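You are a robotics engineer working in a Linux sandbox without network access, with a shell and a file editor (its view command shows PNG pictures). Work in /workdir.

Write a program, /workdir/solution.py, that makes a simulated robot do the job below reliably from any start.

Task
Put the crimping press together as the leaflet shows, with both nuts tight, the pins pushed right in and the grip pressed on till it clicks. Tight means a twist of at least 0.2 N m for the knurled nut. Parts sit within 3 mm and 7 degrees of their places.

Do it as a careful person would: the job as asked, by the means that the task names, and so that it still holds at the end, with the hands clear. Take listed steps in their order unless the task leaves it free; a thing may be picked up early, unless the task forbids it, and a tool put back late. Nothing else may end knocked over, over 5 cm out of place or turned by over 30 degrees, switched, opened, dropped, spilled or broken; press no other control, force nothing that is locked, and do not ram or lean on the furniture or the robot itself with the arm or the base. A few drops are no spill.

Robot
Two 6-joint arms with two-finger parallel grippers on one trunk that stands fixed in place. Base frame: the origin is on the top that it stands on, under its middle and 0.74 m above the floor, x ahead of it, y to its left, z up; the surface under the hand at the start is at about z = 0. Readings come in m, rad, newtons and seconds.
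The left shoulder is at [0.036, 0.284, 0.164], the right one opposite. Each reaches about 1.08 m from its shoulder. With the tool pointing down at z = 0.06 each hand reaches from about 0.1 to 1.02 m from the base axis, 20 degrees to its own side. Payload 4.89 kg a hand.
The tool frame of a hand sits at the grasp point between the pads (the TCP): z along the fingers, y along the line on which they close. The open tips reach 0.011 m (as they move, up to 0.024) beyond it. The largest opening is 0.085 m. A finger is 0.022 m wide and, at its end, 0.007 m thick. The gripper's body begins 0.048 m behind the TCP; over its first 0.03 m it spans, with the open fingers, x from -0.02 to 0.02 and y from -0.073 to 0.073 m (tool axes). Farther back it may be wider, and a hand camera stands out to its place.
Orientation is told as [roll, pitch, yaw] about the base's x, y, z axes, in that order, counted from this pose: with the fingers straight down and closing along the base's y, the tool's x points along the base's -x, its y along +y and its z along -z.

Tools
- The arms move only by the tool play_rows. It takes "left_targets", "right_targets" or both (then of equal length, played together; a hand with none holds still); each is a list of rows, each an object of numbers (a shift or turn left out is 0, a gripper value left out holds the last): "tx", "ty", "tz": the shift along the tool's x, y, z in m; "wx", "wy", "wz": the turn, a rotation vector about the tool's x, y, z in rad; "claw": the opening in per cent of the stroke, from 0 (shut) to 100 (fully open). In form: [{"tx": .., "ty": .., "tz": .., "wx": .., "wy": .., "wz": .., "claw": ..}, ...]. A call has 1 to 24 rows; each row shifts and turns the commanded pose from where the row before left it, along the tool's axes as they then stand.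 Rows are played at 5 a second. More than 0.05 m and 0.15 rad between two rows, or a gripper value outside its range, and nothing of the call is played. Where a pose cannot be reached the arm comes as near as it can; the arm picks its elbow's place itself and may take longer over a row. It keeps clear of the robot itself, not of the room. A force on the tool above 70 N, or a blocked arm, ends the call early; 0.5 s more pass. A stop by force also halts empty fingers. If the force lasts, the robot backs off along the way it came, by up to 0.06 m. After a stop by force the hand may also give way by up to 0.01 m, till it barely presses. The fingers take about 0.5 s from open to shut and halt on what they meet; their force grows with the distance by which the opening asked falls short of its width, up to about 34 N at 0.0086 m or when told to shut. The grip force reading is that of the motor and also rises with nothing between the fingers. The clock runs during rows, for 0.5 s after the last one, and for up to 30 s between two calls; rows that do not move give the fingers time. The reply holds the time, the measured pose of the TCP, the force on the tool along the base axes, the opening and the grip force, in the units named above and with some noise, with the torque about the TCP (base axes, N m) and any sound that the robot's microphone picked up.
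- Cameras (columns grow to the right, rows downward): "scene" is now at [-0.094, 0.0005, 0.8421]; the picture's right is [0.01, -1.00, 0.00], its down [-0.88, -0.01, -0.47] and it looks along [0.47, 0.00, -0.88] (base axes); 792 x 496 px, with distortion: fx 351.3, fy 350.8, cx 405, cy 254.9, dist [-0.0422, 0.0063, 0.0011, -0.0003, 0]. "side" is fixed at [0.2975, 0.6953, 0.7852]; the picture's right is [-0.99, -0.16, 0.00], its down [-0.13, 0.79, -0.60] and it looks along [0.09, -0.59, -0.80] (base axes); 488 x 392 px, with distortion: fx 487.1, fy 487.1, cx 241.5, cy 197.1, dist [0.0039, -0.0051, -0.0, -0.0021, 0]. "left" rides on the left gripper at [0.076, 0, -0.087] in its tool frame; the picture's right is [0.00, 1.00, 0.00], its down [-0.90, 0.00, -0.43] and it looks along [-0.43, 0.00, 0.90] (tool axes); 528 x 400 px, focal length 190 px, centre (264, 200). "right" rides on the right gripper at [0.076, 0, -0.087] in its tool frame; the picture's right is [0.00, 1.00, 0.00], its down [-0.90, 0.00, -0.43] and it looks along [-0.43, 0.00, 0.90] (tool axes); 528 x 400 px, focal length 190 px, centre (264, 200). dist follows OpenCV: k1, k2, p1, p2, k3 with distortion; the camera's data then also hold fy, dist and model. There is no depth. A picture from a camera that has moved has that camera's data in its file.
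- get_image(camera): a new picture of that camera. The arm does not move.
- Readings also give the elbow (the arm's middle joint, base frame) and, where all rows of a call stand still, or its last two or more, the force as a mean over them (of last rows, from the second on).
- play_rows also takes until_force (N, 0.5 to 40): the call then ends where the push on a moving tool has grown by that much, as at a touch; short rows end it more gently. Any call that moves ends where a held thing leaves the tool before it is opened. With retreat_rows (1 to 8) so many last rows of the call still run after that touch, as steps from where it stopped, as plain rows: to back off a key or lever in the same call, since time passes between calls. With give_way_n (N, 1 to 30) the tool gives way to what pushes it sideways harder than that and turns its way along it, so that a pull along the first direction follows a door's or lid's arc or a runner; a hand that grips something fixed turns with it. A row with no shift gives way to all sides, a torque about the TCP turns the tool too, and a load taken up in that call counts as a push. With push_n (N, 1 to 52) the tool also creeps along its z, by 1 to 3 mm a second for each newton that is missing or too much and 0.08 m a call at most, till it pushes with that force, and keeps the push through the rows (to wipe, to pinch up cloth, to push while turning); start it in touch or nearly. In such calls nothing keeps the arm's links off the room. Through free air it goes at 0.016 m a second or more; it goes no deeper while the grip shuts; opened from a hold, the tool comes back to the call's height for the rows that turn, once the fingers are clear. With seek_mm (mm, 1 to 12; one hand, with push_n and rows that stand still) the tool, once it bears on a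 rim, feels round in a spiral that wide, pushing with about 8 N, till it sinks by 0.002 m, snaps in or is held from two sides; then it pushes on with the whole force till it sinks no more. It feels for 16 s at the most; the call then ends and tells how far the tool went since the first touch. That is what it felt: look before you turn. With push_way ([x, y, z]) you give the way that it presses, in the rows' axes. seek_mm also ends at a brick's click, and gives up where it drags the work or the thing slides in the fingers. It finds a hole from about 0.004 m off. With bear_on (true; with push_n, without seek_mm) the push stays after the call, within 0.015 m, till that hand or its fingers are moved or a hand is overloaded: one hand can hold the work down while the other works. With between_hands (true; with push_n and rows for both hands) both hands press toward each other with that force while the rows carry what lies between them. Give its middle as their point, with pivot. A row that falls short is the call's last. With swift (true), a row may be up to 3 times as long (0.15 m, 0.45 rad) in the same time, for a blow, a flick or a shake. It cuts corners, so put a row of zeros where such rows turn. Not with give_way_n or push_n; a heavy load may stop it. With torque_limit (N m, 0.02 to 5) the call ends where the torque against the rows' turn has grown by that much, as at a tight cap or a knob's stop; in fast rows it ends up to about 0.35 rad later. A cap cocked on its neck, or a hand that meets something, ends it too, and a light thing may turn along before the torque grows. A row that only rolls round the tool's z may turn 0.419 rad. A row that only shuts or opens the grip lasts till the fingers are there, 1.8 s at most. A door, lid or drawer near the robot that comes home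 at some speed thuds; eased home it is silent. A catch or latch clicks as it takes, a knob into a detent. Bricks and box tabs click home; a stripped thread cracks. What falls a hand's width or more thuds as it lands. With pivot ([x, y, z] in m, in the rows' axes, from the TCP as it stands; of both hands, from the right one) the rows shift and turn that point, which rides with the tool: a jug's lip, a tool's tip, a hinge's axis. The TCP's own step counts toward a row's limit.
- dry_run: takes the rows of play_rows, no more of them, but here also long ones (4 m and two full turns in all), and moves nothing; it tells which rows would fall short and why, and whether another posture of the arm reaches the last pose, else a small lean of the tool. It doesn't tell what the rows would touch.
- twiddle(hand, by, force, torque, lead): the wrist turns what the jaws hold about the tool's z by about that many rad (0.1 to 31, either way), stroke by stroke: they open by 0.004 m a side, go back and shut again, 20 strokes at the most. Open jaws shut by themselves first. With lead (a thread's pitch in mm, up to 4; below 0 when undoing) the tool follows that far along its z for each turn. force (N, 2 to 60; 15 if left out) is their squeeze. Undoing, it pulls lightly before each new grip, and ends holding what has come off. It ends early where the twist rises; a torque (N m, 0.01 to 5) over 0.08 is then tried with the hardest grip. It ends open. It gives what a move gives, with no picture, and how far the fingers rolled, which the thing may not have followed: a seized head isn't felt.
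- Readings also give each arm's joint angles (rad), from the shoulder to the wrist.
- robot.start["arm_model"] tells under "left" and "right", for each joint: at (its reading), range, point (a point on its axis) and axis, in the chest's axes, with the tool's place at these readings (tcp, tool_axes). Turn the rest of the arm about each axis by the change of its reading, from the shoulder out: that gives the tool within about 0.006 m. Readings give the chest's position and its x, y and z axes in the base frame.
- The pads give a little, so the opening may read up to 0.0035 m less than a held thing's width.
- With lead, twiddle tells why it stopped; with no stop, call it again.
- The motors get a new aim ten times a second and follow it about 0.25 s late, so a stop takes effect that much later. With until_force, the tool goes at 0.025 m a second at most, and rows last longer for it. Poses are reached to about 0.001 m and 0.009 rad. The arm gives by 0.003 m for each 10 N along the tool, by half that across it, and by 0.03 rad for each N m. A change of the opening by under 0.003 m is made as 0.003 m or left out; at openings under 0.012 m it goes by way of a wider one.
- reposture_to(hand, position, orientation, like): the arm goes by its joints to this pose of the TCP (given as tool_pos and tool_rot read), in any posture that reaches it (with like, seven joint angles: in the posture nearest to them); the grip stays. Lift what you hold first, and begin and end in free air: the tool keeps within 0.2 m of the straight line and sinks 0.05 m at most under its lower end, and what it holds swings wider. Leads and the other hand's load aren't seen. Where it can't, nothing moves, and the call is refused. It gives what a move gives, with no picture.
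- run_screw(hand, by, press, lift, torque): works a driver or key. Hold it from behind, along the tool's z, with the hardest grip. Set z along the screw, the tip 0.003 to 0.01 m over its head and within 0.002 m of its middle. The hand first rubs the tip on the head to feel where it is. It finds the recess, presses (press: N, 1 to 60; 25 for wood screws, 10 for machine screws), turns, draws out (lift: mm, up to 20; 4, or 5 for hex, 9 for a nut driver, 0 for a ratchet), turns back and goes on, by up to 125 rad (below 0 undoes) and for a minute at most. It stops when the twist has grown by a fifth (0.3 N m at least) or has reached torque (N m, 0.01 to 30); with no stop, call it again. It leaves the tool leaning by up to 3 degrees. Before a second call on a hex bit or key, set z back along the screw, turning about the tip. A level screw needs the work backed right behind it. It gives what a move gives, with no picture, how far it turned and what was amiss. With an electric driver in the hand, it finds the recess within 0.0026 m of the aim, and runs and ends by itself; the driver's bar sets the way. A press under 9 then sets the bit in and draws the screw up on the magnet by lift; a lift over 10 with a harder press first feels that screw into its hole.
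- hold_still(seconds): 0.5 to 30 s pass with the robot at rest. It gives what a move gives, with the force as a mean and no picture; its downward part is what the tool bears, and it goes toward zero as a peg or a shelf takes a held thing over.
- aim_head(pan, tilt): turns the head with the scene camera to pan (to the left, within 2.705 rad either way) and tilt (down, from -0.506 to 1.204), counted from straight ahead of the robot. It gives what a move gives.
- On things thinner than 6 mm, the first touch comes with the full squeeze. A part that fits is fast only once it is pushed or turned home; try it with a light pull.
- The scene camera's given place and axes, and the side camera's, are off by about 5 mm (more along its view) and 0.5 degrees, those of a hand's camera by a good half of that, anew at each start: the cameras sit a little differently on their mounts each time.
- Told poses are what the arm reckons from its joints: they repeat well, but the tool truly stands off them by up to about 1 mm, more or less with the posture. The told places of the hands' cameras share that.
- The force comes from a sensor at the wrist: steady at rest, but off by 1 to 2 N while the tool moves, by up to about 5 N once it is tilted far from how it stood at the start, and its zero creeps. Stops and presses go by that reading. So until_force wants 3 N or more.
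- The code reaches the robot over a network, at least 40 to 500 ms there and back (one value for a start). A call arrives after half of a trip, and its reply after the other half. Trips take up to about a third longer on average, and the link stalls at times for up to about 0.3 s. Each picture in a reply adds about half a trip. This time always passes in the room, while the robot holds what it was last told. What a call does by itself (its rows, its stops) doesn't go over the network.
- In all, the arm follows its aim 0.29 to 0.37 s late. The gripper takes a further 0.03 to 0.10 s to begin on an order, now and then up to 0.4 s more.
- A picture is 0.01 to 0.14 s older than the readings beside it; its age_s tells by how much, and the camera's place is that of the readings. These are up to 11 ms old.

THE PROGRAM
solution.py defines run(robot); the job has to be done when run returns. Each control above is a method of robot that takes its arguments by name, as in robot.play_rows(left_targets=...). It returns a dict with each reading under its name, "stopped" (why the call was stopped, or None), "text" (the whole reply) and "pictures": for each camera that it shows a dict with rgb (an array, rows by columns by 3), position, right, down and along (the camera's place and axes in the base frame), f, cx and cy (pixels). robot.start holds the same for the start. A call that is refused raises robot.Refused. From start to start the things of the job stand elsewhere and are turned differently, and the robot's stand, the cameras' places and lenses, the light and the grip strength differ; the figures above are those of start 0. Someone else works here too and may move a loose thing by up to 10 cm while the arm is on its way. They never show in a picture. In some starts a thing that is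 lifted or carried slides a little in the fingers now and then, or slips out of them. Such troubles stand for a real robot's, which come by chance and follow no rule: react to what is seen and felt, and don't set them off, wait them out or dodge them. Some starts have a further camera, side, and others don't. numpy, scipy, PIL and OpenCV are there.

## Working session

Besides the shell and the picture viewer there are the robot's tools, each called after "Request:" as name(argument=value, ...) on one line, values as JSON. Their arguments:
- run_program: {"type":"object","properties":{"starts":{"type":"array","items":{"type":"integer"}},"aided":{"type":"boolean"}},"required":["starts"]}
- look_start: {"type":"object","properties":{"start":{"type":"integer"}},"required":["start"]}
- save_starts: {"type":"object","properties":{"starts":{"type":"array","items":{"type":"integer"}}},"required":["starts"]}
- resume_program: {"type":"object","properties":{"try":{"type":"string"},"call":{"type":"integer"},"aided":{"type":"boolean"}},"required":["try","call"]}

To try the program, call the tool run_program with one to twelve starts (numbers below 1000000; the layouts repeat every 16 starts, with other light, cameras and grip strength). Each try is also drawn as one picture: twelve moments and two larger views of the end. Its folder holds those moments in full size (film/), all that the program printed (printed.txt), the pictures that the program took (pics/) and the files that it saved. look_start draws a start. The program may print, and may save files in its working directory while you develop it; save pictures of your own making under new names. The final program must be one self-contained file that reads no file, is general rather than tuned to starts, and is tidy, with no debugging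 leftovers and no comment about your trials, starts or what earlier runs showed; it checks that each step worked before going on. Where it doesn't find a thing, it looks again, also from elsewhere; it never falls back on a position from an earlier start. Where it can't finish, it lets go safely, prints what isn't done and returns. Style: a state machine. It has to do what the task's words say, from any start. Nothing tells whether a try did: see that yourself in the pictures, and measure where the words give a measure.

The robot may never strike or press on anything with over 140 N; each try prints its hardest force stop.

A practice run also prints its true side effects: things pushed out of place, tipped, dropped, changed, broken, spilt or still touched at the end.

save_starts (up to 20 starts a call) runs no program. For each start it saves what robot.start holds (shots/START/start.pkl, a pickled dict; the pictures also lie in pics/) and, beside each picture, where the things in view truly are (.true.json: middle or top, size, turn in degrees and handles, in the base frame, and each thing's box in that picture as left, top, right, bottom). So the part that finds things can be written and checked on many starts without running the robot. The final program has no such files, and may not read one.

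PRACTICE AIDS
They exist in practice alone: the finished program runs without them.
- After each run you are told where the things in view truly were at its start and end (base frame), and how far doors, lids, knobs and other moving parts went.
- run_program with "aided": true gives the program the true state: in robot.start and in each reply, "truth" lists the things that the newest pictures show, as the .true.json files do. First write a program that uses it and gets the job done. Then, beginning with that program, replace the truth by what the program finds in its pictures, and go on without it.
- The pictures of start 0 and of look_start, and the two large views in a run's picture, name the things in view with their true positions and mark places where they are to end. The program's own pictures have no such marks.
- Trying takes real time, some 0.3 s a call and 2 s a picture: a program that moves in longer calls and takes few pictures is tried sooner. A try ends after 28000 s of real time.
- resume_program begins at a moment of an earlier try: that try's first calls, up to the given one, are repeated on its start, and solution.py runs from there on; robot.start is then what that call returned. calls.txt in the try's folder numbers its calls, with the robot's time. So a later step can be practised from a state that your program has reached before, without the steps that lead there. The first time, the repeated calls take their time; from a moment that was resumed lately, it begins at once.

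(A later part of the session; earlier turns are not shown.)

```bash
cd /workdir && cat src/00_head.py src/20_kit.py src/25_steps.py; cat tmp/t5b.py
```

```text
"""Assemble the crimping press.  Lengths are in mm, angles in rad, forces in N."""
import contextlib
import enum
import functools
import itertools
import re
from collections import namedtuple

import cv2
import numpy as np
from scipy.optimize import linear_sum_assignment
from scipy.spatial import ConvexHull
from scipy.spatial.distance import cdist
from scipy.spatial.transform import Rotation

X, Y, Z = np.eye(3)
DEG = np.pi / 180


# ---------------------------------------------------------------- poses (4 x 4 matrices)

def unit(v):
    return np.asarray(v, float) / np.linalg.norm(v)


def cross(a, b):
    return a[..., [1, 2, 0]] * b[..., [2, 0, 1]] - a[..., [2, 0, 1]] * b[..., [1, 2, 0]]


def pose(position=(0, 0, 0), axes=None):
    T = np.eye(4)
    T[:3, 3] = position
    if axes is not None:
        T[:3, :3] = axes
    return T


def shift(x=0.0, y=0.0, z=0.0):
    return pose((x, y, z))


def turn(vector):
    return pose(axes=cv2.Rodrigues(np.asarray(vector, float))[0])


def turn_of(T):
    return Rotation.from_matrix(T[:3, :3]).as_rotvec()


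def inverse(T):
    return pose(-T[:3, :3].T @ T[:3, 3], T[:3, :3].T)


def apply(T, points):
    return np.asarray(points, float) @ T[:3, :3].T + T[:3, 3]


def angle(a, b):
    return np.arctan2(np.linalg.norm(cross(a, b)), np.dot(a, b))


def swing(a, b):
    """The least turn that takes direction a to direction b."""
    axis = cross(a, b)
    if np.linalg.norm(axis) < 1e-9:
        axis = cross(a, X if abs(unit(a)[0]) < 0.9 else Y)
    return turn(unit(axis) * angle(a, b))


def heading(v):
    return np.arctan2(v[1], v[0])


def distance(A, B):
    return np.linalg.norm(A[:3, 3] - B[:3, 3])


def twist(A, B):
    """The angle between two poses."""
    return np.arccos(np.clip(((A[:3, :3] * B[:3, :3]).sum() - 1) / 2, -1, 1))


def line(A, B, step=46.0):
    """Evenly spaced poses after A, up to B."""
    count = int(max(distance(A, B) / step, twist(A, B) / min(0.14, step / 130))) + 1
    way, spin = B[:3, 3] - A[:3, 3], turn_of(inverse(A) @ B)
    return [pose(way * share) @ A @ turn(spin * share) for share in np.arange(1, count + 1) / count]


def hanging(yaw=0.0, pitch=0.0, roll=0.0):
    """The tool's orientation, counted from fingers straight down with the camera toward the robot."""
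    return turn(yaw * Z) @ turn(pitch * Y) @ turn(roll * X) @ np.diag([-1.0, 1, -1, 1])


class Trouble(Exception):
    """A step did not go as planned."""


class OutOfReach(Trouble):
    """An arm fell short of a pose."""


# ---------------------------------------------------------------- the kit
# Press frame: origin on the table under the middle between the posts, x away from the robot, y to its left.

BOARD_TOP, BASE_TOP, SHOULDER, STUD_TOP = 9.0, 33.0, 125.0, 156.0
POST_Y, DIE_PIN_X = 76.0, -26.0
LEVER_RISE = 20 * DEG
SIDES = (1, -1)


def rail(side, inner, lead_in, zs):
    outline = [(-18, 28), (18, 28), (18, inner), (-15, inner), (-18, inner + lead_in)]
    return slab([(x, side * y) for x, y in outline], 2, zs)


POSTS = Shape([box((18, 25), (-28, 28), (BASE_TOP, 41.6))]
              + [rail(s, 12.6, 2.2, (38.5, 41.6)) for s in SIDES]
              + [rail(s, 18.6, 2.2, (BASE_TOP, 38.5)) for s in SIDES]
              + [rod(7, BASE_TOP, SHOULDER, shift(y=s * POST_Y)) for s in SIDES]
              + [rod(3.9, SHOULDER, STUD_TOP, shift(y=s * POST_Y)) for s in SIDES], spacing=3.0)
BASE = Shape([box((-58, 42), (-100, 100), (BOARD_TOP, BASE_TOP))] + POSTS.pieces,
             [(np.array([DIE_PIN_X, 0, BASE_TOP]), Z, 4.2)], spacing=3.0)
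BOARD = Shape([box((-110, 180), (-380, 380), (0, BOARD_TOP))], spacing=8.0)
HOLDERS = Shape([box((129, 157), (160, 250), (BOARD_TOP, 55)),
                 box((104, 126), (-203, -164), (BOARD_TOP, 26)), box((108, 122), (-168, -164), (26, 33)),
                 slab([(-202, BOARD_TOP), (-222, BOARD_TOP), (-222, 36), (-202, 29)], 0, (108, 122)),
                 box((20, 24), (-184, -166), (BOARD_TOP, 23)), box((48, 52), (-184, -166), (BOARD_TOP, 23))])
ROOM = Shape([slab([(202, 0), (352, 266), (362, 266), (410, 0)], 1, (-212, 212)),
              box((405, 500), (-750, 1200), (0, 1500)), box((-700, 500), (-750, -645), (0, 1500))], spacing=100.0)
TABLE = Shape([box((-700, 500), (-750, 1200), (-50, 0))], spacing=100.0)

Site = namedtuple('Site', 'centre closing width depths cost')
Site.__doc__ = 'A place to grip a part; the finger tips reach past its centre by one of the depths.'


class Kind:
    """One sort of part.  Round ones are turned about their z axis, which is up in the leaflet."""

    def __init__(self, name, colour, shape, sites, lies_on, round_=True, flips=(), count=1, homes=()):
        self.name, self.colour, self.shape, self.sites = name, colour, shape, sites
        self.round, self.count, self.homes = round_, count, homes
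        self.symmetries = [np.eye(4)] + [pose(shape.middle) @ turn(np.pi * a) @ pose(-shape.middle) for a in flips]
        bulk = pose(max(shape.bounds, key=lambda ends: np.prod(ends[1] - ends[0])).mean(0))
        self.reversals = [bulk @ turn(np.pi * X) @ inverse(bulk)] * (round_ and not flips)
        self.sure, self.plain = (0.05, 0.15) if colour == 'steel' else (0.12, 0.25)
        self.leeway = 21 if colour == 'steel' else 15 if shape.radius > 26 else 8
        self.downs = [self.resting_side(side) for side in lies_on]
        self.rest = self.downs[0][0]

    def resting_side(self, side):
        """The way down when the part lies on that side, and the turn after which it looks the same again."""
        faces = ConvexHull(self.shape.corners - self.shape.middle).equations
        down = max(faces[faces[:, :3] @ side > 0.9], key=lambda face: face[3])[:3]
        if self.round and abs(down[2]) > 0.99:
            return down, 0
        return down, np.pi if any(S[:3, :3] @ down @ down > 0.9 for S in self.symmetries[1:]) or (
            self.round and len(self.symmetries) > 1) else 2 * np.pi


def band(z, radius, depths, cost=0.0):
    return Site(z * Z, Y, 2 * radius, depths, cost)


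def bore(radius, *heights):
    """Rims of a bore along z; the first height is that of a face that looks up."""
    return [(z * Z, s * Z, radius) for z, s in zip(heights, SIDES)]


def ball(radius, z):
    return lathe([(radius * np.cos(a), z + radius * np.sin(a)) for a in np.linspace(-0.9, np.pi / 2, 10)], sides=24)


def head_shape():
    cheek = [(-21, 14), (21, 14), (21, 32.5), (13, 40), (-13, 40), (-21, 32.5)]
    return Shape([box((-15.4, 15.4), (-92, 92), (0, 14)), box((-7.4, 7.4), (16.5, 21), (14, 32)),
                  slab([(-16.7, 14), (-37, 14), (-37, 39.3), (-16.7, 32)], 0, (-7.4, 7.4))]
                 + [slab(cheek, 0, (s * 7.4, s * 15.4)) for s in SIDES],
                 [(np.array([0, s * POST_Y, z]), n, 4.3) for s in SIDES for z, n in ((14, Z), (0, -Z))]
                 + [(np.array([s * 15.4, 0, 27.2]), s * X, 4.5) for s in SIDES])


DIE = Kind('anvil die', 'dark', Shape([box((-18, 18), (-18, 18), (0, 5)), box((-18, 18), (-12, 12), (5, 22))]),
           [Site(16 * Z, Y, 24, (5.5, 4), 0), Site(12 * Z, X, 36, (6, 3), 2)], [-Z, Z, X, Y], False, [Z])
DIE_PIN = Kind('die pin', 'brass', Shape([rod(4, 0, 14), rod(7, 14, 32)], spacing=1.5), [band(25, 7, (6, 4)), band(29, 7, (4,), 3)],
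               [X, Z, -Z], homes=[shift(143, 180, 41)])
SEAT = Kind('spring seat', 'dark', Shape([rod(12, 0, 12)], bore(7.1, 12, 0), 1.5),
            [band(6, 12, (4.2, 2.5, 7))], [-Z, X], flips=[X], count=2)
SPRING = Kind('return spring', 'red', Shape([rod(10.3, 0.7, 39.3)], bore(7.7, 39.3, 0.7)),
              [band(32, 10.5, (6, 3)), band(8, 10.5, (6, 3), 1), band(20, 10.5, (7,), 1)], [-Z, X], flips=[X], count=2)
BUSH = Kind('guide bush', 'brass', Shape([rod(13, 0, 4), lathe([(9.5, 4), (9.5, 18.5), (8.3, 20)])], bore(7.1, 20, 0), 1.5),
            [band(13, 9.5, (7.2, 4)), band(2, 13, (6, 3), 3)], [-Z, Z, X], count=2)
RAM = Kind('ram plate', 'red',
           Shape([box((-15, 15), (-92, 92), (0, 16))],
                 [(np.array([0, s * POST_Y, z]), n, 9.7 if s else 6.1) for s in (-1, 0, 1) for z, n in ((16, Z), (0, -Z))]),
           [Site(np.array([0, y, 8]), X, 30, (6, 3), abs(y) / 15) for y in (0, 15, -15, 35, -35)]
           + [Site(8 * Z, Z, 16, (6,), 3)], [-Z, X], False, [X, Y, Z])
PUNCH = Kind('crimping punch', 'steel',
             Shape([lathe([(2.3, 0), (5.9, 8), (5.9, 40)]), lathe([(9, 40), (9, 49), (8, 50)])], spacing=1.5),
             [band(45, 9, (4, 6.5)), band(24, 6, (4, 7), 3)], [-Z, Z, X])
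CAP = Kind('thrust cap', 'dark', Shape([rod(12.8, 0, 12), rod(6, 12, 31)], [(0 * Z, -Z, 9.3)], 1.5),
           [band(23, 6, (9, 5)), band(6, 12.8, (4.2, 2.5, 8), 1)], [-Z, Z, X])
HEAD = Kind('press head', 'green', head_shape(),
            [Site(np.array([0, y, 24]), X, 30.8, (14, 8), abs(y) / 8) for y in (0, 8, -8)]
            + [Site(np.array([0, y, 7]), X, 30.8, (5,), 4) for y in (35, -35)]
            + [Site(np.array([0, -8, 26]), Y, 58, (9,), 3), Site(20 * Z, Z, 40, (6,), 4)],
            [-Z, X, -X], False)
NUT = Kind('knurled nut', 'brass', Shape([rod(8, 0, 4), rod(12.8, 4, 15)], bore(4.1, 15, 0), 1.5),
           [band(9, 12.9, (5.5, 3, 8)), band(6.5, 12.9, (3,), 4)], [-Z, Z, X], count=2)
LEVER = Kind('cam lever', 'steel',
             Shape([rod(16, -7, 7, swing(Z, X)), rod(4.5, 15, 115, swing(Z, -Y))],
                   [(np.array([s * 7, 1.05, -2.85]), s * X, 4.3) for s in SIDES]),
             [Site(-y * Y, X, 9, (5, 3), abs(y - 52) / 20) for y in (52, 62, 75)]
             + [Site(0 * Z, X, 14, (5,), 4)] + [Site(-y * Y, Z, 9, (3.5,), 4) for y in (52, 62, 75)]
             + [Site(-60 * Y, unit(X + s * Z), 9, (3,), 4) for s in SIDES], [X, -X, -Z, Z], False,
             homes=[shift(115, -185, 29) @ turn(-LEVER_RISE * X)])
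PIVOT_PIN = Kind('pivot pin', 'brass', Shape([lathe([(1.8, 0), (3.3, 1.3), (4, 3.5), (4, 36)]), rod(9, 36, 52)], spacing=1.5),
                 [band(45, 9, (5, 3, 7)), band(48, 9, (5, 3), 0.5), band(22, 4, (4,), 5)], [X, Z],
                 homes=[shift(56, -175, 25) @ swing(Z, -X), shift(49.7, -175, 35.9) @ turn(-110 * DEG * Y)])
GRIP = Kind('grip', 'dark', Shape([rod(8.8, 0, 21), ball(12.7, 29.5)], [(0 * Z, -Z, 4.7)], 1.5),
            [band(9, 9, (5, 3)), band(29.5, 12.8, (6, 9), 1)], [-Z, X])
KINDS = (DIE, DIE_PIN, SEAT, SPRING, BUSH, RAM, PUNCH, CAP, HEAD, NUT, LEVER, PIVOT_PIN, GRIP)
SEARCH_ORDER = ([RAM], [HEAD], [SPRING], [BUSH, NUT, DIE_PIN, PIVOT_PIN], [DIE, SEAT, CAP, GRIP], [LEVER], [PUNCH])


# ---------------------------------------------------------------- the leaflet

def lean_of(T):
    """The angle between the fingers and straight down."""
    return np.arccos(np.clip(-T[..., 2, 2], -1, 1))


def variants(kind, T, step=15):
    """The poses in which a part looks just as it does in T."""
    spins = np.arange(0, 360, step) if kind.round else [0]
    return np.array([T @ S @ turn(a * DEG * Z) for S in kind.symmetries for a in spins])


class Step:
    """A part's place in the press frame, the way in which it goes there, and over how long a run.

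    It meets a rim at the start of the run, and at the further distances `rims` from its place.  It may be
    let go `drop` short of its place, and held with the tool up to `lean` off the vertical.  One with `slack`
    bears that far short of its place, and is screwed or clicked home afterwards.
    """

    slant = 0.0

    def __init__(self, kind, place, run, rims=(), way=-Z, drop=0.0, lean=100 * DEG, push=6.0, slack=0.0):
        self.kind, self.place, self.run, self.way, self.entries = kind, place, run, way, (run, *rims)
        self.drop, self.lean, self.push, self.slack = drop, lean, push, slack

    def tilt_of(self, T):
        """How far a part in that pose has to be tipped for this step."""
        return np.arccos(np.clip((variants(self.kind, T)[:, 2, :3] @ self.place[2, :3]).max(), -1, 1))

    def places(self, frame, tool):
        """The poses in which the part may be let go, when the tool has that pose in the part's frame."""
        return variants(self.kind, frame @ self.place)


class Rest(Step):
    """Setting a part down on one of its sides, in order to take it anew.  It may be let go aslant, to tip on to that side."""

    slant = 35 * DEG

    def __init__(self, kind, spot, down):
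        super().__init__(kind, swing(down, -Z) @ pose(-kind.shape.middle), 15, drop=6, lean=62 * DEG)
        self.spot, self.is_upright = spot, kind.round and abs(down[2]) > 0.99
        self.is_steady = not self.is_upright or kind not in (PUNCH, DIE_PIN, PIVOT_PIN)

    def aslant(self, place, tool):
        """The place, tipped so that the tool leans less, and standing on the ground."""
        fingers = (place @ tool)[:3, 2]
        tipped = [turn(a * unit(cross(fingers, 1e-6 * X - Z))) @ place for a in np.arange(0, 51, 5) * DEG]
        heights = [-apply(T, self.kind.shape.corners)[:, 2].min() for T in tipped]
        k = max(0, min(np.argmax(heights) - 3, round(angle(fingers, -Z) / (5 * DEG)) - 6))
        return shift(z=heights[k]) @ tipped[k]

    def places(self, frame, tool):
        level = variants(self.kind, self.place, 360 if self.is_upright else 15)
        tipped = [self.aslant(place, tool) for place in level[lean_of(level @ tool) < self.lean + self.slant]]
        return np.reshape([frame @ self.spot @ turn(yaw * DEG * Z) @ T for T in tipped for yaw in range(0, 360, 30)], (-1, 4, 4))


def on_posts(kind, z, **more):
    return [Step(kind, shift(0, s * POST_Y, z), STUD_TOP - z, [SHOULDER - z], **more) for s in SIDES]


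PIVOT_Z = 152.2
LEVER_PLACE = shift(z=PIVOT_Z + 3) @ turn(-LEVER_RISE * X)
LEAFLET = [Step(DIE, shift(z=BASE_TOP), 39, way=X, lean=25 * DEG, push=7),
           Step(DIE_PIN, shift(DIE_PIN_X, 0, 19), 14, push=20),
           *on_posts(SEAT, 33, drop=62),
           *on_posts(SPRING, 45, drop=45),
           *on_posts(BUSH, 85, drop=10),
           Step(RAM, shift(z=89), STUD_TOP - 89, [SHOULDER - 89, 16], lean=15 * DEG),
           Step(PUNCH, shift(z=64.5), 40, drop=12),
           Step(CAP, shift(z=107.5), 7),
           Step(HEAD, shift(z=SHOULDER), STUD_TOP - SHOULDER, lean=15 * DEG),
           *on_posts(NUT, 139, slack=7.5),
           Step(LEVER, LEVER_PLACE, 24, push=4),
           Step(PIVOT_PIN, shift(20.6, 0, PIVOT_Z) @ swing(Z, -X), 36, way=X, push=7),
           Step(GRIP, LEVER_PLACE @ shift(y=-94.5) @ swing(Z, -Y), 21, way=LEVER_PLACE[:3, 1], slack=3)]
BACK_TO_HOLDER = Step(DIE_PIN, DIE_PIN.homes[0], 14, drop=6)
exec(open('dev/lib.py').read())
for s in map(int,sys.argv[1:] or range(16)):
    G,pics=calibrated(s); t=time.time()
    w=World(G,FEET); f=Finder(w,pics); f.search(KINDS); dt=time.time()-t
    out=[]; used=set()
    for n,c,t in truth(s):
        cand=[(np.linalg.norm(th.centre-c),i) for i,th in enumerate(w.things) if th.kind.name==n]
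        if not cand or min(cand)[0]>12: out.append(f'MISSED {n} {c}'); continue
        e,i=min(cand); th=w.things[i]; used.add(i); tilt=angle(th.pose[:3,2],Z)/DEG
        if len(th.kind.symmetries)>1 and th.kind is not DIE: tilt=min(tilt,180-tilt)
        if e>2.5+(th.kind is LEVER) or (abs(tilt-t['tilt'])>8 and th.kind is not LEVER): out.append(f"{n} e={e:.1f} tilt {tilt:.0f}/{t['tilt']}")
    for i,th in enumerate(w.things):
        if i not in used and th.kind is not GRIP: out.append(f'+{th.kind.name} {th.centre.round()}')
    print(s,'%.0fs'%dt,len(w.things),'; '.join(out),flush=True)
```

```bash
cd /workdir && ls runs/027_start203 runs/027_start203/pics | head -50; head -60 runs/027_start203/calls.txt | cut -c1-160; cat runs/027_start203/pics/001*.json | head -30; cat src/50_picture.py | sed -n 1,110p
```

```text
runs/027_start203:
calls.txt
film
film.png
pics
printed.txt
solution.py

runs/027_start203/pics:
000_left.json
000_left.png
000_right.json
000_right.png
000_scene.json
000_scene.png
000_side.json
000_side.png
004_left.json
004_left.png
006_left.json
006_left.png
008_left.json
008_left.png
011_left.json
011_left.png
013_left.json
013_left.png
016_left.json
016_left.png
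018_left.json
018_left.png
022_right.json
022_right.png
024_right.json
024_right.png
027_right.json
027_right.png
029_right.json
029_right.png
031_right.json
031_right.png
034_right.json
034_right.png
037_right.json
037_right.png
045_right.json
045_right.png
048_right.json
048_right.png
052_right.json
1 3.9 s play_rows
2 5.8 s play_rows
3 5.9 s get_image
4 7.8 s play_rows
5 7.9 s get_image
6 9.9 s play_rows
7 10.1 s get_image
8 12.8 s play_rows
9 12.9 s get_image
10 14.9 s play_rows
11 15.0 s get_image
12 18.6 s play_rows
13 18.7 s get_image
14 22.4 s play_rows
15 22.5 s get_image
16 26.9 s play_rows
17 28.8 s play_rows
18 28.9 s get_image
19 30.9 s play_rows
20 30.9 s get_image
21 33.1 s play_rows
22 33.2 s get_image
23 36.0 s play_rows
24 36.1 s get_image
25 38.1 s play_rows
26 38.2 s get_image
27 41.9 s play_rows
28 42.0 s get_image
29 45.6 s play_rows
30 45.7 s get_image
31 70.9 s play_rows
32 103.6 s play_rows
33 111.4 s play_rows
34 112.7 s play_rows
35 112.8 s get_image
36 121.1 s play_rows
37 121.2 s get_image
38 127.0 s play_rows
39 128.5 s play_rows
40 128.6 s get_image
41 130.6 s play_rows
42 130.7 s get_image
43 140.6 s play_rows
44 146.1 s play_rows
45 151.0 s play_rows
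46 152.3 s play_rows
47 155.7 s play_rows
48 155.8 s get_image
49 159.0 s play_rows
50 159.1 s get_image
51 161.5 s play_rows
52 161.6 s get_image
53 163.8 s play_rows
54 163.9 s get_image
55 166.1 s play_rows
56 166.2 s get_image
57 168.3 s play_rows
58 168.4 s get_image
59 172.0 s play_rows
60 172.2 s get_image


# ---------------------------------------------------------------- pictures

def ramp(value, low, high):
    return np.clip((value - low) / (high - low), 0, 1)


def sample(image, pixels):
    """The image's values at an array of pixels."""
    flat = np.float32(pixels).reshape(-1, pixels.shape[-2], 2)
    return cv2.remap(image, flat, None, cv2.INTER_LINEAR).reshape(pixels.shape[:-1] + image.shape[2:])


def colour_cues(rgb):
    """For each colour of the kit, a map from 0 to 1 of where the picture has it."""
    r, g, b = cv2.split(np.log(cv2.GaussianBlur(np.float32(rgb), (0, 0), 0.7) + 6))
    light = (r + 2 * g + b) / 4
    around = cv2.morphologyEx(cv2.resize(light, None, fx=0.25, fy=0.25, interpolation=cv2.INTER_AREA),
                              cv2.MORPH_CLOSE, np.ones((15, 15), np.uint8))
    shade = cv2.resize(around, light.shape[::-1]) - light
    red = ramp(r - g - 0.25 * np.maximum(g - b - 0.4, 0), 0.28, 0.42)
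    green = ramp(g - r, 0.22, 0.4) * ramp(g - b, 0, 0.08)
    brass = ramp(g - b, 0.56, 0.76) * (1 - red)
    plain = (1 - red) * (1 - green) * (1 - brass)
    return {'red': red, 'green': green, 'brass': brass, 'dark': plain * ramp(shade, 0.4, 0.85),
            'grey': plain * ramp(r - b, 0.36, 0.2)}


def in_sight(points, eye, bodies):
    """Which points lie behind none of the bodies."""
    ranges = np.linalg.norm(points - eye, axis=1)
    rays, shown = (points - eye) / ranges[:, None], np.ones(len(points), bool)
    for shape, T in bodies:
        local_eye, local_rays = (eye - T[:3, 3]) @ T[:3, :3], rays @ T[:3, :3]
        offset = shape.middle - local_eye
        toward = local_rays @ offset
        along = np.clip(toward, 0, ranges)
        near = shown & (offset @ offset - 2 * along * toward + along ** 2 < (shape.radius + 1) ** 2)
        if near.any():
            shown[near] = ~shape.hides(local_eye + (ranges[near, None] - 2.5) * local_rays[near], local_eye, 0.5)
    return shown


class Estimate:
    """A pose that fits may change, with the spread that it is known to beforehand.

    Changes are counted as shift and turn along the axes, and about the origin, of the frame `about`.
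    """

    def __init__(self, T, spread=None, about=None):
        self.pose, self.spread = T, spread
        self.about = T if about is None else about
        self.moved = np.zeros(6)

    def change(self, step):
        new = self.about @ pose(step[:3]) @ turn(step[3:])
        self.pose, self.about = new @ inverse(self.about) @ self.pose, pose(new[:3, 3], self.about[:3, :3])
        self.moved += step


class Picture:
    """A picture from a hand's camera, with the hand as it stood."""

    def __init__(self, shot, tool, mount, opening):
        self.rgb, self.tool, self.mount, self.opening = shot['rgb'], tool, mount, opening
        self.f, self.middle = shot['f'], np.array([shot['cx'], shot['cy']]) - 0.5
        self.size = np.array(self.rgb.shape[1::-1])
        self.bodies = [(hand_shape(round(opening)), tool)]
        smooth = cv2.GaussianBlur(np.sqrt(self.rgb / np.float32(255)), (0, 0), 0.7)
        self.slopes = [cv2.Sobel(smooth, -1, *order) / 8 for order in ((1, 0), (0, 1))]

    @property
    def pose(self):
        return self.tool @ self.mount.pose

    @property
    def eye(self):
        return self.pose[:3, 3]

    def cues(self):
        cues = colour_cues(self.rgb)
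        grey = cues.pop('grey') * cv2.erode(self.cover(self.wood), np.ones((5, 5), np.uint8))
        edges = np.tanh(np.sqrt(sum(slope ** 2 for slope in self.slopes).sum(2)) / 0.05)
        return {**cues, 'dark': np.maximum(cues['dark'], 0.7 * grey), 'steel': np.maximum(grey, edges)}

    def past_hand(self):
        return 1 - self.cover(self.bodies)

    def project(self, local):
        """Pixels of points given in the camera's frame."""
        return self.middle + self.f * local[..., :2] / np.maximum(local[..., 2:], 1)

    def pixels(self, points):
        return self.project(apply(inverse(self.pose), points))

    def cover(self, bodies):
        """A mask of the pixels that the bodies cover."""
        mask = np.zeros(self.size[::-1], np.uint8)
        for shape, T in bodies:
            for corners in shape.pieces:
                local = apply(inverse(self.pose) @ T, corners)
                front, back = local[local[:, 2] > 10], local[local[:, 2] <= 10, None]
                if len(front):
                    cuts = front + (back - front) * (front[:, 2:] - 10) / (front[:, 2:] - back[..., 2:])
                    outline = self.project(np.vstack([front, cuts.reshape(-1, 3)]))
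                    cv2.fillConvexPoly(mask, cv2.convexHull(np.int32(8 * outline)), 1, shift=3)
        return maskcat: 'runs/027_start203/pics/001*.json': No such file or directory
```

```bash
cd /workdir && cat runs/027_start203/pics/004_left.json; echo; cat runs/027_start203/pics/000_scene.json; echo; ls shots | tr '\n' ' '; cat src/65_plan.py
```

```text
{"position": [0.4755, 0.2404, 0.2899], "right": [-0.0294, 0.9996, -0.0028], "down": [0.9019, 0.0277, 0.431], "along": [0.4309, 0.0101, -0.9023], "f": 190.0, "cx": 264.0, "cy": 200.0, "age_s": 0.034}
{"position": [-0.0929, -0.0058, 0.8435], "right": [-0.0852, -0.9964, 0.0], "down": [-0.8701, 0.0744, -0.4872], "along": [0.4854, -0.0415, -0.8733], "f": 384.1, "cx": 405.0, "cy": 254.9, "fy": 383.5, "dist": [-0.0422, 0.0063, 0.0011, -0.0003, 0], "model": "radial", "age_s": 0.032}
0 1 10 11 12 13 14 15 2 3 4 5 6 7 8 9 

# ---------------------------------------------------------------- choosing grasps and views

Hold = namedtuple('Hold', 'cost tool width')
Grasp = namedtuple('Grasp', 'cost arm hold pick opening delivery')
Delivery = namedtuple('Delivery', 'cost place short')
Delivery.__doc__ = "The part's pose in its place, and how far short of it the hand has to let go."
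BACK_OFF, LET_GO = 58.0, 7.0


def lean_cost(T, less=0.0):
    """Upright is best; a lean that lowers the camera is worst."""
    lean = np.maximum(lean_of(T) - less, 0)
    return 2 * lean + 3 * lean ** 2 + 2 * np.clip(-T[..., 2, 0], 0, lean)


@functools.lru_cache(None)
def holds_of(kind):
    """Tool poses in the part's frame; those of a round part count for any turn about its axis."""
    holds = []
    for site in kind.sites:
        first = -Z if abs(site.closing[2]) < 0.1 else unit(cross(site.closing, Y))
        for closing in [site.closing] + [-site.closing] * (not kind.round):
            level = pose(site.centre, np.column_stack([cross(closing, first), closing, first]))
            depths = [(depth, 0.6 * k) for k, depth in enumerate(site.depths)] + [(2.0, 4.0)]
            offsets = [(0, 0)] + [(s * offset, cost) for offset, cost in ((5.5, 1.4), (8, 5)) for s in SIDES]
            for pitch, (depth, shallow), (offset, aside) in itertools.product(np.arange(-170, 181, 10), depths, offsets):
                tool = level @ turn(pitch * DEG * Y) @ shift(offset, 0, depth - tip_reach(site.width))
                holds.append(Hold(site.cost + shallow + aside, tool, site.width))
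    return holds


@functools.lru_cache(None)
def hold_is_sound(kind, k):
    """Whether only the pads touch the part."""
    hold = holds_of(kind)[k]
    return kind.shape.gap(inverse(hold.tool), hand_balls(round(hold.width + 2)), 1.0) > 0.2


def tightness(gap):
    return max(4.0 - gap, 0) ** 2 / 3


class Planner:
    """Chooses the arm, the hold and the poses that take a part to a place."""

    def __init__(self, rig):
        self.rig, self.world = rig, rig.world

    def arm_cost(self, arm, T):
        """How awkward a tool pose is for an arm; None where it cannot take it."""
        room, own = arm.arm_gaps(T, arm.neighbours(parked=True))
        if min(room, own) < arm.MARGIN + 3 or any(distance(T, B) < 60 and twist(T, B) < 0.25 for B in arm.barred):
            return None
        return max(45 - own, 0) / 12 + max(abs(arm.linkage.solve(T)[5]) - 2.0, 0) * 3

    def delivery(self, arm, step, hold):
        """The best way to bring a part so held to its place; or None."""
        world, best = self.world, None
        way = world.frame[:3, :3] @ step.way
        places = step.places(world.frame, hold.tool)
        tools = places @ hold.tool
        costs = lean_cost(tools) + 1.2 * (1 + tools[:, :3, 0] @ world.frame[:3, 0])
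        for k in np.argsort(costs):
            if best and costs[k] >= best.cost:
                break
            ends = [pose(-back * way) @ tools[k] for back in (step.drop, step.run + 10)]
            awkward = [self.arm_cost(arm, T) for T in ends] if lean_of(tools[k]) <= step.lean + 0.01 else [None]
            if None in awkward:
                continue
            gap, short = 9.0, None
            for back in np.r_[np.arange(step.run + 10, step.drop, -8), np.arange(step.drop, 0, -2), 0]:
                here = world.gap(placed(pose(-back * way) @ tools[k], hand_balls(round(hold.width + LET_GO))), least=5.0)
                if here < (0.8 if back <= 0 or back > step.drop else 2.0):
                    break
                gap, short = min(gap, here), back
            if short is not None and short <= step.drop:
                cost = costs[k] + max(awkward) + short / 20 + tightness(gap) / 3
                if not best or cost < best.cost:
                    best = Delivery(cost, places[k], short)
        return best

    def pick_cost(self, thing, hold, pick):
        """The cost and the opening for taking a thing at a tool pose; or None."""
        options = []
        for spare in (11, 6):
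            balls, gap = hand_balls(round(hold.width + spare)), 4.0
            for back in (0, 7, 15, 25, BACK_OFF):
                near = placed(pick @ shift(z=-back), balls)
                gap = min(self.world.gap(near, [thing], gap), thing.shape.gap(thing.pose, near, gap) + 1.0)
                if gap < 1.2:
                    break
            else:
                options.append((tightness(gap) + (11 - spare) / 5, hold.width + spare))
                if gap > 3:
                    break
        return min(options, default=None)

    def candidates(self, thing, step, arms):
        """Ways to take a thing, (least cost, cost of the pick's pose, arm, number of the hold, tool pose), best first."""
        kind, world = thing.kind, self.world
        holds = holds_of(kind)
        tools = np.array([hold.tool for hold in holds])
        picks = variants(kind, thing.pose)[:, None] @ tools
        finals = variants(kind, world.frame @ step.place)[:, None] @ tools
        tips = np.array([box((-11, 11), np.array([-10, 10]) + hold.width / 2 * np.array([-1, 1]), [tip_reach(hold.width)])
                         for hold in holds])
        tips = tips @ picks[..., :3, :3].swapaxes(2, 3) + picks[..., None, :3, 3]
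        possible = ((lean_of(picks) < 62 * DEG) & (lean_of(finals).min(0) < step.lean + step.slant + 0.01)
                    & ((tips[..., 2] - world.ground(tips)).min(2) > 1.2))
        costs = []
        for arm in arms:
            away = (thing.centre - arm.linkage.foot) * (1, 1, 0)
            cost = (np.array([hold.cost for hold in holds]) + 1.3 * lean_cost(picks) + np.linalg.norm(away) / 200
                    + 0.6 * (1 + picks[..., :3, 0] @ unit(away + 300 * X)))
            if len(arms) == 1:
                cost = cost + 1.5 * np.linalg.norm(picks[..., :3, :3] - arm.aim[:3, :3], axis=(2, 3))
            costs.append(np.where(possible, cost, np.inf))
        floor = np.array(costs) + lean_cost(finals, step.slant).min(0)
        for a, v, k in zip(*np.unravel_index(np.argsort(floor, None)[:np.isfinite(floor).sum()], floor.shape)):
            if hold_is_sound(kind, k):
                yield floor[a, v, k], costs[a][v, k], arms[a], k, picks[v, k]

    def grasp(self, thing, step, arms=None, ceiling=40.0):
        """The cheapest grasp of a thing that serves a step; or None."""
        best, deliveries, blocked, patience = None, {}, set(), 60
        for floor, cost, arm, k, pick in self.candidates(thing, step, arms or self.rig.arms):
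            if floor > (best.cost - 0.2 if best else ceiling) or not patience:
                break
            hold, bearing = holds_of(thing.kind)[k], (arm, *np.r_[pick[:3, :3].ravel() * 20, pick[:3, 3] / 15].round())
            if bearing in blocked or deliveries.get((arm, k), True) is None:
                continue
            awkward = [self.arm_cost(arm, T) for T in (pick, pick @ shift(z=-BACK_OFF), shift(z=35) @ pick)]
            if None in awkward:
                blocked.add(bearing)
                continue
            patience -= best is not None
            taking = self.pick_cost(thing, hold, pick)
            if not taking or best and floor + max(awkward) + taking[0] > best.cost:
                continue
            if (arm, k) not in deliveries:
                deliveries[arm, k] = self.delivery(arm, step, hold)
            if deliveries[arm, k]:
                cost += max(awkward) + taking[0] + deliveries[arm, k].cost
                if cost < (best.cost if best else ceiling):
                    best = Grasp(cost, arm, hold, pick, taking[1], deliveries[arm, k])
        return best

    def rests(self, thing, step, far=False):
        """Ways to set a part down on either half of the board, those that turn it most as the step needs it first."""
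        kind, world = thing.kind, self.world

        def merit(spot):
            centre = (world.frame @ spot)[:3, 3]
            room = world.gap(np.array([[*centre + 20 * Z, 0.0]]), [thing, BOARD, TABLE], 200.0) - kind.shape.radius
            return min(room, 60) - abs(spot[0, 3] - 10) / 10 - np.linalg.norm(centre - thing.centre) / 25

        spots = [max((shift(x, s * y, BOARD_TOP) for x in range(-70, 101, 20) for y in range(10, 331, 20)), key=merit) for s in SIDES]
        spots.sort(key=lambda spot: distance(world.frame @ spot, thing.pose), reverse=far)
        rests = [Rest(kind, spot, down) for down, _ in kind.downs for spot in spots]
        steady = [BACK_TO_HOLDER] * (kind is DIE_PIN) + [rest for rest in rests if rest.is_steady]
        return sorted(steady, key=lambda rest: step.tilt_of(rest.place))

    def options(self, things, step, far=False):
        """Things and steps with a ceiling for their cost: straight to the place if that is easy, else by way of a rest.

        With far, a rest that does not turn the part is sought on the board's other half, where the other arm can take over.
        """
        yield from ((thing, step, 16.0) for thing in things)
        for thing in things:
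            better = [rest for rest in self.rests(thing, step) if step.tilt_of(rest.place) < step.tilt_of(thing.pose) - 40 * DEG]
            others = self.rests(thing, step, far)[len(better):]
            yield from ((thing, way, 40.0) for way in better + [step] + others)

    def views(self, arm, marks, earlier, near, ranges, bodies):
        """Tool poses from which the camera sees some points well and from another side than the earlier eyes, best first."""
        options, centre = [], marks.mean(0)
        for yaw, slant in itertools.product(np.arange(0, 360, 20) * DEG, np.array([8, 25, 42, 55, 68]) * DEG):
            sight = np.sin(slant) * np.array([np.cos(yaw), np.sin(yaw), 0]) - np.cos(slant) * Z
            shown = in_sight(marks, centre - max(ranges) * sight, bodies).mean()
            alike = sum(max(55 * DEG - angle(sight, centre - eye), 0) for eye in earlier)
            for reach in ranges if shown > 0.2 else ():
                T = pose(centre - reach * sight) @ hanging(yaw, 20 * DEG - slant) @ pose(-CAMERA[:3, 3])
                options.append((twist(T, near) + 9 * alike + reach / 60 + 2 * abs(slant - 36 * DEG) - 8 * shown, T))
        for _, T in sorted(options, key=lambda option: option[0]):
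            awkward = self.arm_cost(arm, T)
            if awkward is not None and awkward < 2.4:
                yield T
```

```bash
cd /workdir && cat src/60_arm.py
```

```text
# ---------------------------------------------------------------- arms

class Rig:
    """The robot, with its newest readings."""

    def __init__(self, robot):
        self.robot, self.reading = robot, robot.start
        self.world, self.heard = None, ''
        self.arms = [Arm(self, side) for side in ('left', 'right')]
        self.arms[0].other, self.arms[1].other = self.arms[::-1]

    def call(self, name, **arguments):
        try:
            reply = getattr(self.robot, name)(**arguments)
        except self.robot.Refused as refusal:
            raise Trouble(f'{name} was refused: {refusal}')
        if 'left_tool_pos' in reply:
            self.reading = reply
        self.heard += ' '.join(re.findall('heard:.*', reply['text']))
        return reply

    def lift_bars(self):
        """Allow the poses again that the arms have been kept from."""
        for arm in self.arms:
            arm.barred = []


class Arm:
    """One arm with its hand and camera."""

    MARGIN, CRUISE = 10.0, 66.0

    def __init__(self, rig, side):
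        self.rig, self.side, self.other = rig, side, None
        self.linkage = Linkage(rig.reading['arm_model'][side], 1000 * np.array(rig.reading['chest position']))
        self.aim = self.pose
        self.parking = pose(self.linkage.foot * (1, 0.95, 0) + (400, 0, 340)) @ hanging()
        self.mount = Estimate(CAMERA, (3, 3, 3, 0.006, 0.006, 0.006))
        self.held, self.held_at, self.held_width = None, None, 0.0
        self.barred, self.trail = [], []

    def read(self, name):
        return np.array(self.rig.reading[f'{self.side}_{name}'], float)

    @property
    def pose(self):
        return pose(1000 * self.read('tool_pos')) @ hanging(*self.read('tool_rot')[::-1])

    @property
    def spin(self):
        """The angle of the last joint, counted against the clock as seen from behind the hand."""
        return float(self.read('joint angles')[-1]) * self.linkage.spin_sign

    @property
    def opening(self):
        return 1000 * float(self.read('opening'))

    # ------------------------------------------------------------ what the hand holds

    def take(self, thing, held_at):
        self.held, self.held_at, self.held_width = thing, held_at, self.opening
        self.rig.world.in_hand = [thing]

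    def let_go(self):
        """Strike the held thing off, and give it."""
        thing, self.held, self.rig.world.in_hand = self.held, None, []
        return thing

    @property
    def hold(self):
        return Hold(0.0, inverse(self.held_at), self.held_width)

    @property
    def has_slipped(self):
        return self.held is not None and self.opening < self.held_width - 2.5

    @property
    def screen(self):
        """The hand and wrist, as bodies that may stand in another camera's way."""
        return [(hand_shape(round(self.opening)), self.pose), (WRIST, self.pose)]

    # ------------------------------------------------------------ playing rows

    def rows(self, poses):
        steps = [inverse(A) @ B for A, B in zip([self.aim] + poses, poses)]
        return [dict(zip(('tx', 'ty', 'tz', 'wx', 'wy', 'wz'), np.r_[S[:3, 3] / 1000, turn_of(S)].round(6).tolist()))
                for S in steps]

    def play(self, poses, opening=None, **options):
        """One call of rows through the poses; gives the reply."""
        rows = self.rows(poses)
        if opening is not None:
            rows[0]['claw'] = float(np.clip(100 * opening / STROKE, 0, 100))
        reply = self.rig.call('play_rows', **{f'{self.side}_targets': rows}, **options)
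        self.aim = self.aim_after(reply['stopped'], [self.aim] + poses)
        if self.has_slipped:
            raise Trouble(f'the {self.held.kind.name} slipped from the fingers')
        if 'out of reach' in reply['text'] and not reply['stopped']:
            self.barred.append(self.aim)
            self.aim = self.pose
            if distance(self.aim, poses[-1]) > 2 or twist(self.aim, poses[-1]) > 0.03:
                raise OutOfReach(f'the {self.side} arm fell short')
        return reply

    def aim_after(self, stopped, poses):
        """The commanded pose after a call that began at the first of the poses."""
        if not stopped:
            return poses[-1]
        row = re.search(r"row (\d+).*lies on the row's line", stopped)
        A, B = poses[min(int(row[1]), len(poses) - 1) - 1:][:2] if row else (self.pose, self.pose)
        if distance(A, B) < 0.2:
            return self.pose
        way = unit((B - A)[:3, 3])
        return pose(way * (way @ (self.pose - A)[:3, 3])) @ A

    def follow(self, poses, opening=None, rest=0):
        """Go through the poses in free air."""
        poses = poses + poses[-1:] * rest
        for k in range(0, len(poses), 24):
            stopped = self.play(poses[k:k + 24], None if k else opening)['stopped']
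            if stopped or distance(self.pose, self.aim) > 5 or twist(self.pose, self.aim) > 0.04:
                self.play(line(self.aim, self.pose)[:24])
                raise Trouble(f'the {self.side} hand did not get through: {stopped or "it is off its way"}')

    def move(self, goal, step=46.0, **more):
        self.follow(line(self.aim, goal, step), **more)

    def feel(self, goal, force, step=4.0, via=None):
        """Go straight toward a pose till something pushes back that hard; gives the distance that is left."""
        poses = line(self.aim if via is None else via, goal, step)
        for k in range(0, len(poses), 24):
            if self.play(poses[k:k + 24], until_force=force)['stopped']:
                break
        return distance(self.pose, goal)

    def seek(self, way, force, width=4):
        """Feel round for a hole while pushing along a way."""
        self.play([self.aim] * 2, push_n=force, seek_mm=width, push_way=(way @ self.aim[:3, :3]).round(4).tolist())
        self.aim = self.pose

    def set_opening(self, opening):
        self.play([self.aim] * 2, opening)

    def roll_to(self, spin, lead=0.0, opening=None, step=0.41, **options):
        """Roll the hand till its last joint stands at that angle, going `lead` along the tool for each turn."""
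        by = self.spin - spin
        shares = np.linspace(0, 1, min(int(abs(by) / step) + 2, 24))[0 if opening is not None else 1:]
        return self.play([self.aim @ turn(a * Z) @ shift(z=lead * a / (2 * np.pi)) for a in by * shares], opening, **options)

    def look(self):
        shot = self.rig.call('get_image', camera=self.side)['pictures'][self.side]
        self.aim = self.pose
        return Picture(shot, self.pose, self.mount, self.opening)

    # ------------------------------------------------------------ keeping clear

    def body(self, T=None):
        """Balls that fill the arm's root, its forearm, and its wrist and hand; None if T is out of reach."""
        posture = self.linkage.solve(self.pose if T is None else T, strict=T is not None)
        T = self.pose if T is None else T
        if posture is None:
            return None
        root, fore, wrist = self.linkage.links(T, posture)
        return root, fore, np.vstack([wrist, placed(T, ROUGH_HAND)])

    def parked_balls(self):
        return np.vstack(self.body(self.parking))

    def neighbours(self, parked=False):
        """Balls that fill the head's pole, and the other arm with its load."""
        other = self.other
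        if parked and not other.held:
            return np.vstack([POLE_BALLS, other.parked_balls])
        load = [placed(other.pose @ other.held_at, other.held.shape.skin[::20]) + (0, 0, 0, 12)] if other.held else []
        return np.vstack([POLE_BALLS, *(other.body() or ()), *load])

    def arm_gaps(self, T, neighbours):
        """Clearance of the arm from the room, and of arm and hand from the robot itself."""
        body = self.body(T)
        if body is None:
            return -99.0, -99.0
        root, fore, end = body
        wrist, hand = np.split(end, [-len(ROUGH_HAND)])
        own = min(gap_between(wrist, root) - 30, gap_between(hand, np.vstack([root, fore])) - 22,
                  gap_between(np.vstack([fore, end]), neighbours) - 5)
        return self.rig.world.gap(np.vstack([fore, wrist])), own

    def hand_and_load(self, T, opening):
        load = [placed(self.held_at, self.held.shape.skin[::2])] if self.held else []
        return placed(T, np.vstack([hand_balls(round(opening)), *load]))

    def hand_gap(self, T, opening, skip=(), least=30.0):
        return self.rig.world.gap(self.hand_and_load(T, opening), skip, least)

    def lowest(self, T):
        balls = self.hand_and_load(T, self.opening)
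        return (balls[:, 2] - balls[:, 3]).min()

    def is_clear(self, start, poses, opening, margins, ends):
        """Whether a way keeps the margins of hand and arm; near each of the ends, (pose, gap), it may keep less."""
        neighbours, margin = self.neighbours(), margins[0]
        cramped = np.clip(min(self.arm_gaps(start, neighbours)) - 1, -20, margins[1])

        def spare(T):
            need = min([margin] + [gap - 0.7 + 0.1 * max(distance(T, end) - 30, 0) for end, gap in ends])
            return self.hand_gap(T, opening, least=margin + 45) - need

        for A, B in zip([start] + poses, poses):
            left = spare(B)
            if left < 0 or min(self.arm_gaps(B, neighbours)) < cramped:
                return False
            if left < distance(A, B) + 130 * twist(A, B) and min(map(spare, line(A, B, max(left, 10)))) < 0:
                return False
        return True

    def legs(self, stops, opening, margins, ends):
        """The poses of a way through the stops, with a pause at each; None if it is not clear."""
        poses = []
        for A, B in zip(stops, stops[1:]):
            if distance(A, B) + 100 * twist(A, B) > 0.01:
                leg = line(A, B) if twist(A, B) < 0.2 and distance(A, B) < 250 else self.linkage.sweep(A, B)
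                if leg is None or not self.is_clear(A, leg, opening, margins, ends):
                    return None
                poses += poses[-1:] + leg
        return poses or stops[-1:]

    def detours(self, start, goal, is_open):
        """Lists of corners between start and goal, the lowest and simplest first."""
        def over(A, B):
            for height in np.arange(min(A[2, 3], B[2, 3]), 420, 25):
                corners = [shift(z=max(height - T[2, 3], 0)) @ T for T in (A, B)]
                if distance(A, B) < 40 or min(map(self.lowest, corners)) > self.CRUISE:
                    yield corners

        def way_out(T):
            asides = [T, T @ shift(z=-50)] + [pose(d * turn(a * DEG * Z)[:3, 0]) @ T for d in (30, 70) for a in range(0, 360, 45)]
            return next((A for A in asides if is_open([T, A, shift(z=max(300 - A[2, 3], 0)) @ A])), T)

        yield from over(start, goal)
        A, B = way_out(start), way_out(goal)
        if A is not start or B is not goal:
            yield from ([A, *corners, B] for corners in over(A, B))
        bearing = unit((start[:3, 3] + goal[:3, 3] - 2 * self.linkage.foot) * (1, 1, 0))
        for height, out in itertools.product((280, 380), (380, 500)):
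            hub = pose(self.linkage.foot + out * bearing + height * Z) @ hanging(heading(bearing))
            yield from ([hub], [start @ shift(z=-50), hub, goal @ shift(z=-50)], [A, shift(z=100) @ A, hub, shift(z=100) @ B, B])

    def route(self, start, goal, opening, needed=False):
        """A clear way from start to goal, or None.  A way that is needed may be narrower, or lead back along the last ones."""
        ends = [(T, self.hand_gap(T, opening)) for T in (start, goal)]
        if ends[1][1] < 0.5 or min(self.arm_gaps(goal, self.neighbours())) < self.MARGIN:
            return None
        for margins in [(14.0, self.MARGIN), (5.0, self.MARGIN)] + [(4.0, 3.0)] * needed:
            walk = functools.partial(self.legs, opening=opening, margins=margins, ends=ends)
            for corners in itertools.chain(self.detours(start, goal, walk), itertools.accumulate(self.trail * needed)):
                poses = walk([start, *corners, goal])
                if poses:
                    self.trail = [[goal, *corners[::-1], start], *self.trail[:2]]
                    return poses
        return None

    def travel(self, goal, opening=None, rest=0):
        """Go to a pose by a clear way, and set the opening of an empty hand on the way."""
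        if opening and opening < self.opening - 25:
            self.set_opening(opening)
        poses = self.route(self.aim, goal, max(self.opening, opening or 0), needed=True)
        if poses is None:
            raise Trouble(f'no clear way for the {self.side} hand')
        self.follow(poses, opening, rest)

    def come_clear(self):
        """Draw an empty hand back from what it is near, and its last joint from the end of its range."""
        if self.hand_gap(self.aim, self.opening) < 15:
            self.feel(self.aim @ shift(z=-50), 15.0, 5.0)
        if abs(self.spin) > 2.95:
            self.roll_to(2.8 * np.sign(self.spin))

    def park(self):
        if distance(self.aim, self.parking) + 100 * twist(self.aim, self.parking) > 20:
            self.travel(self.parking)
```

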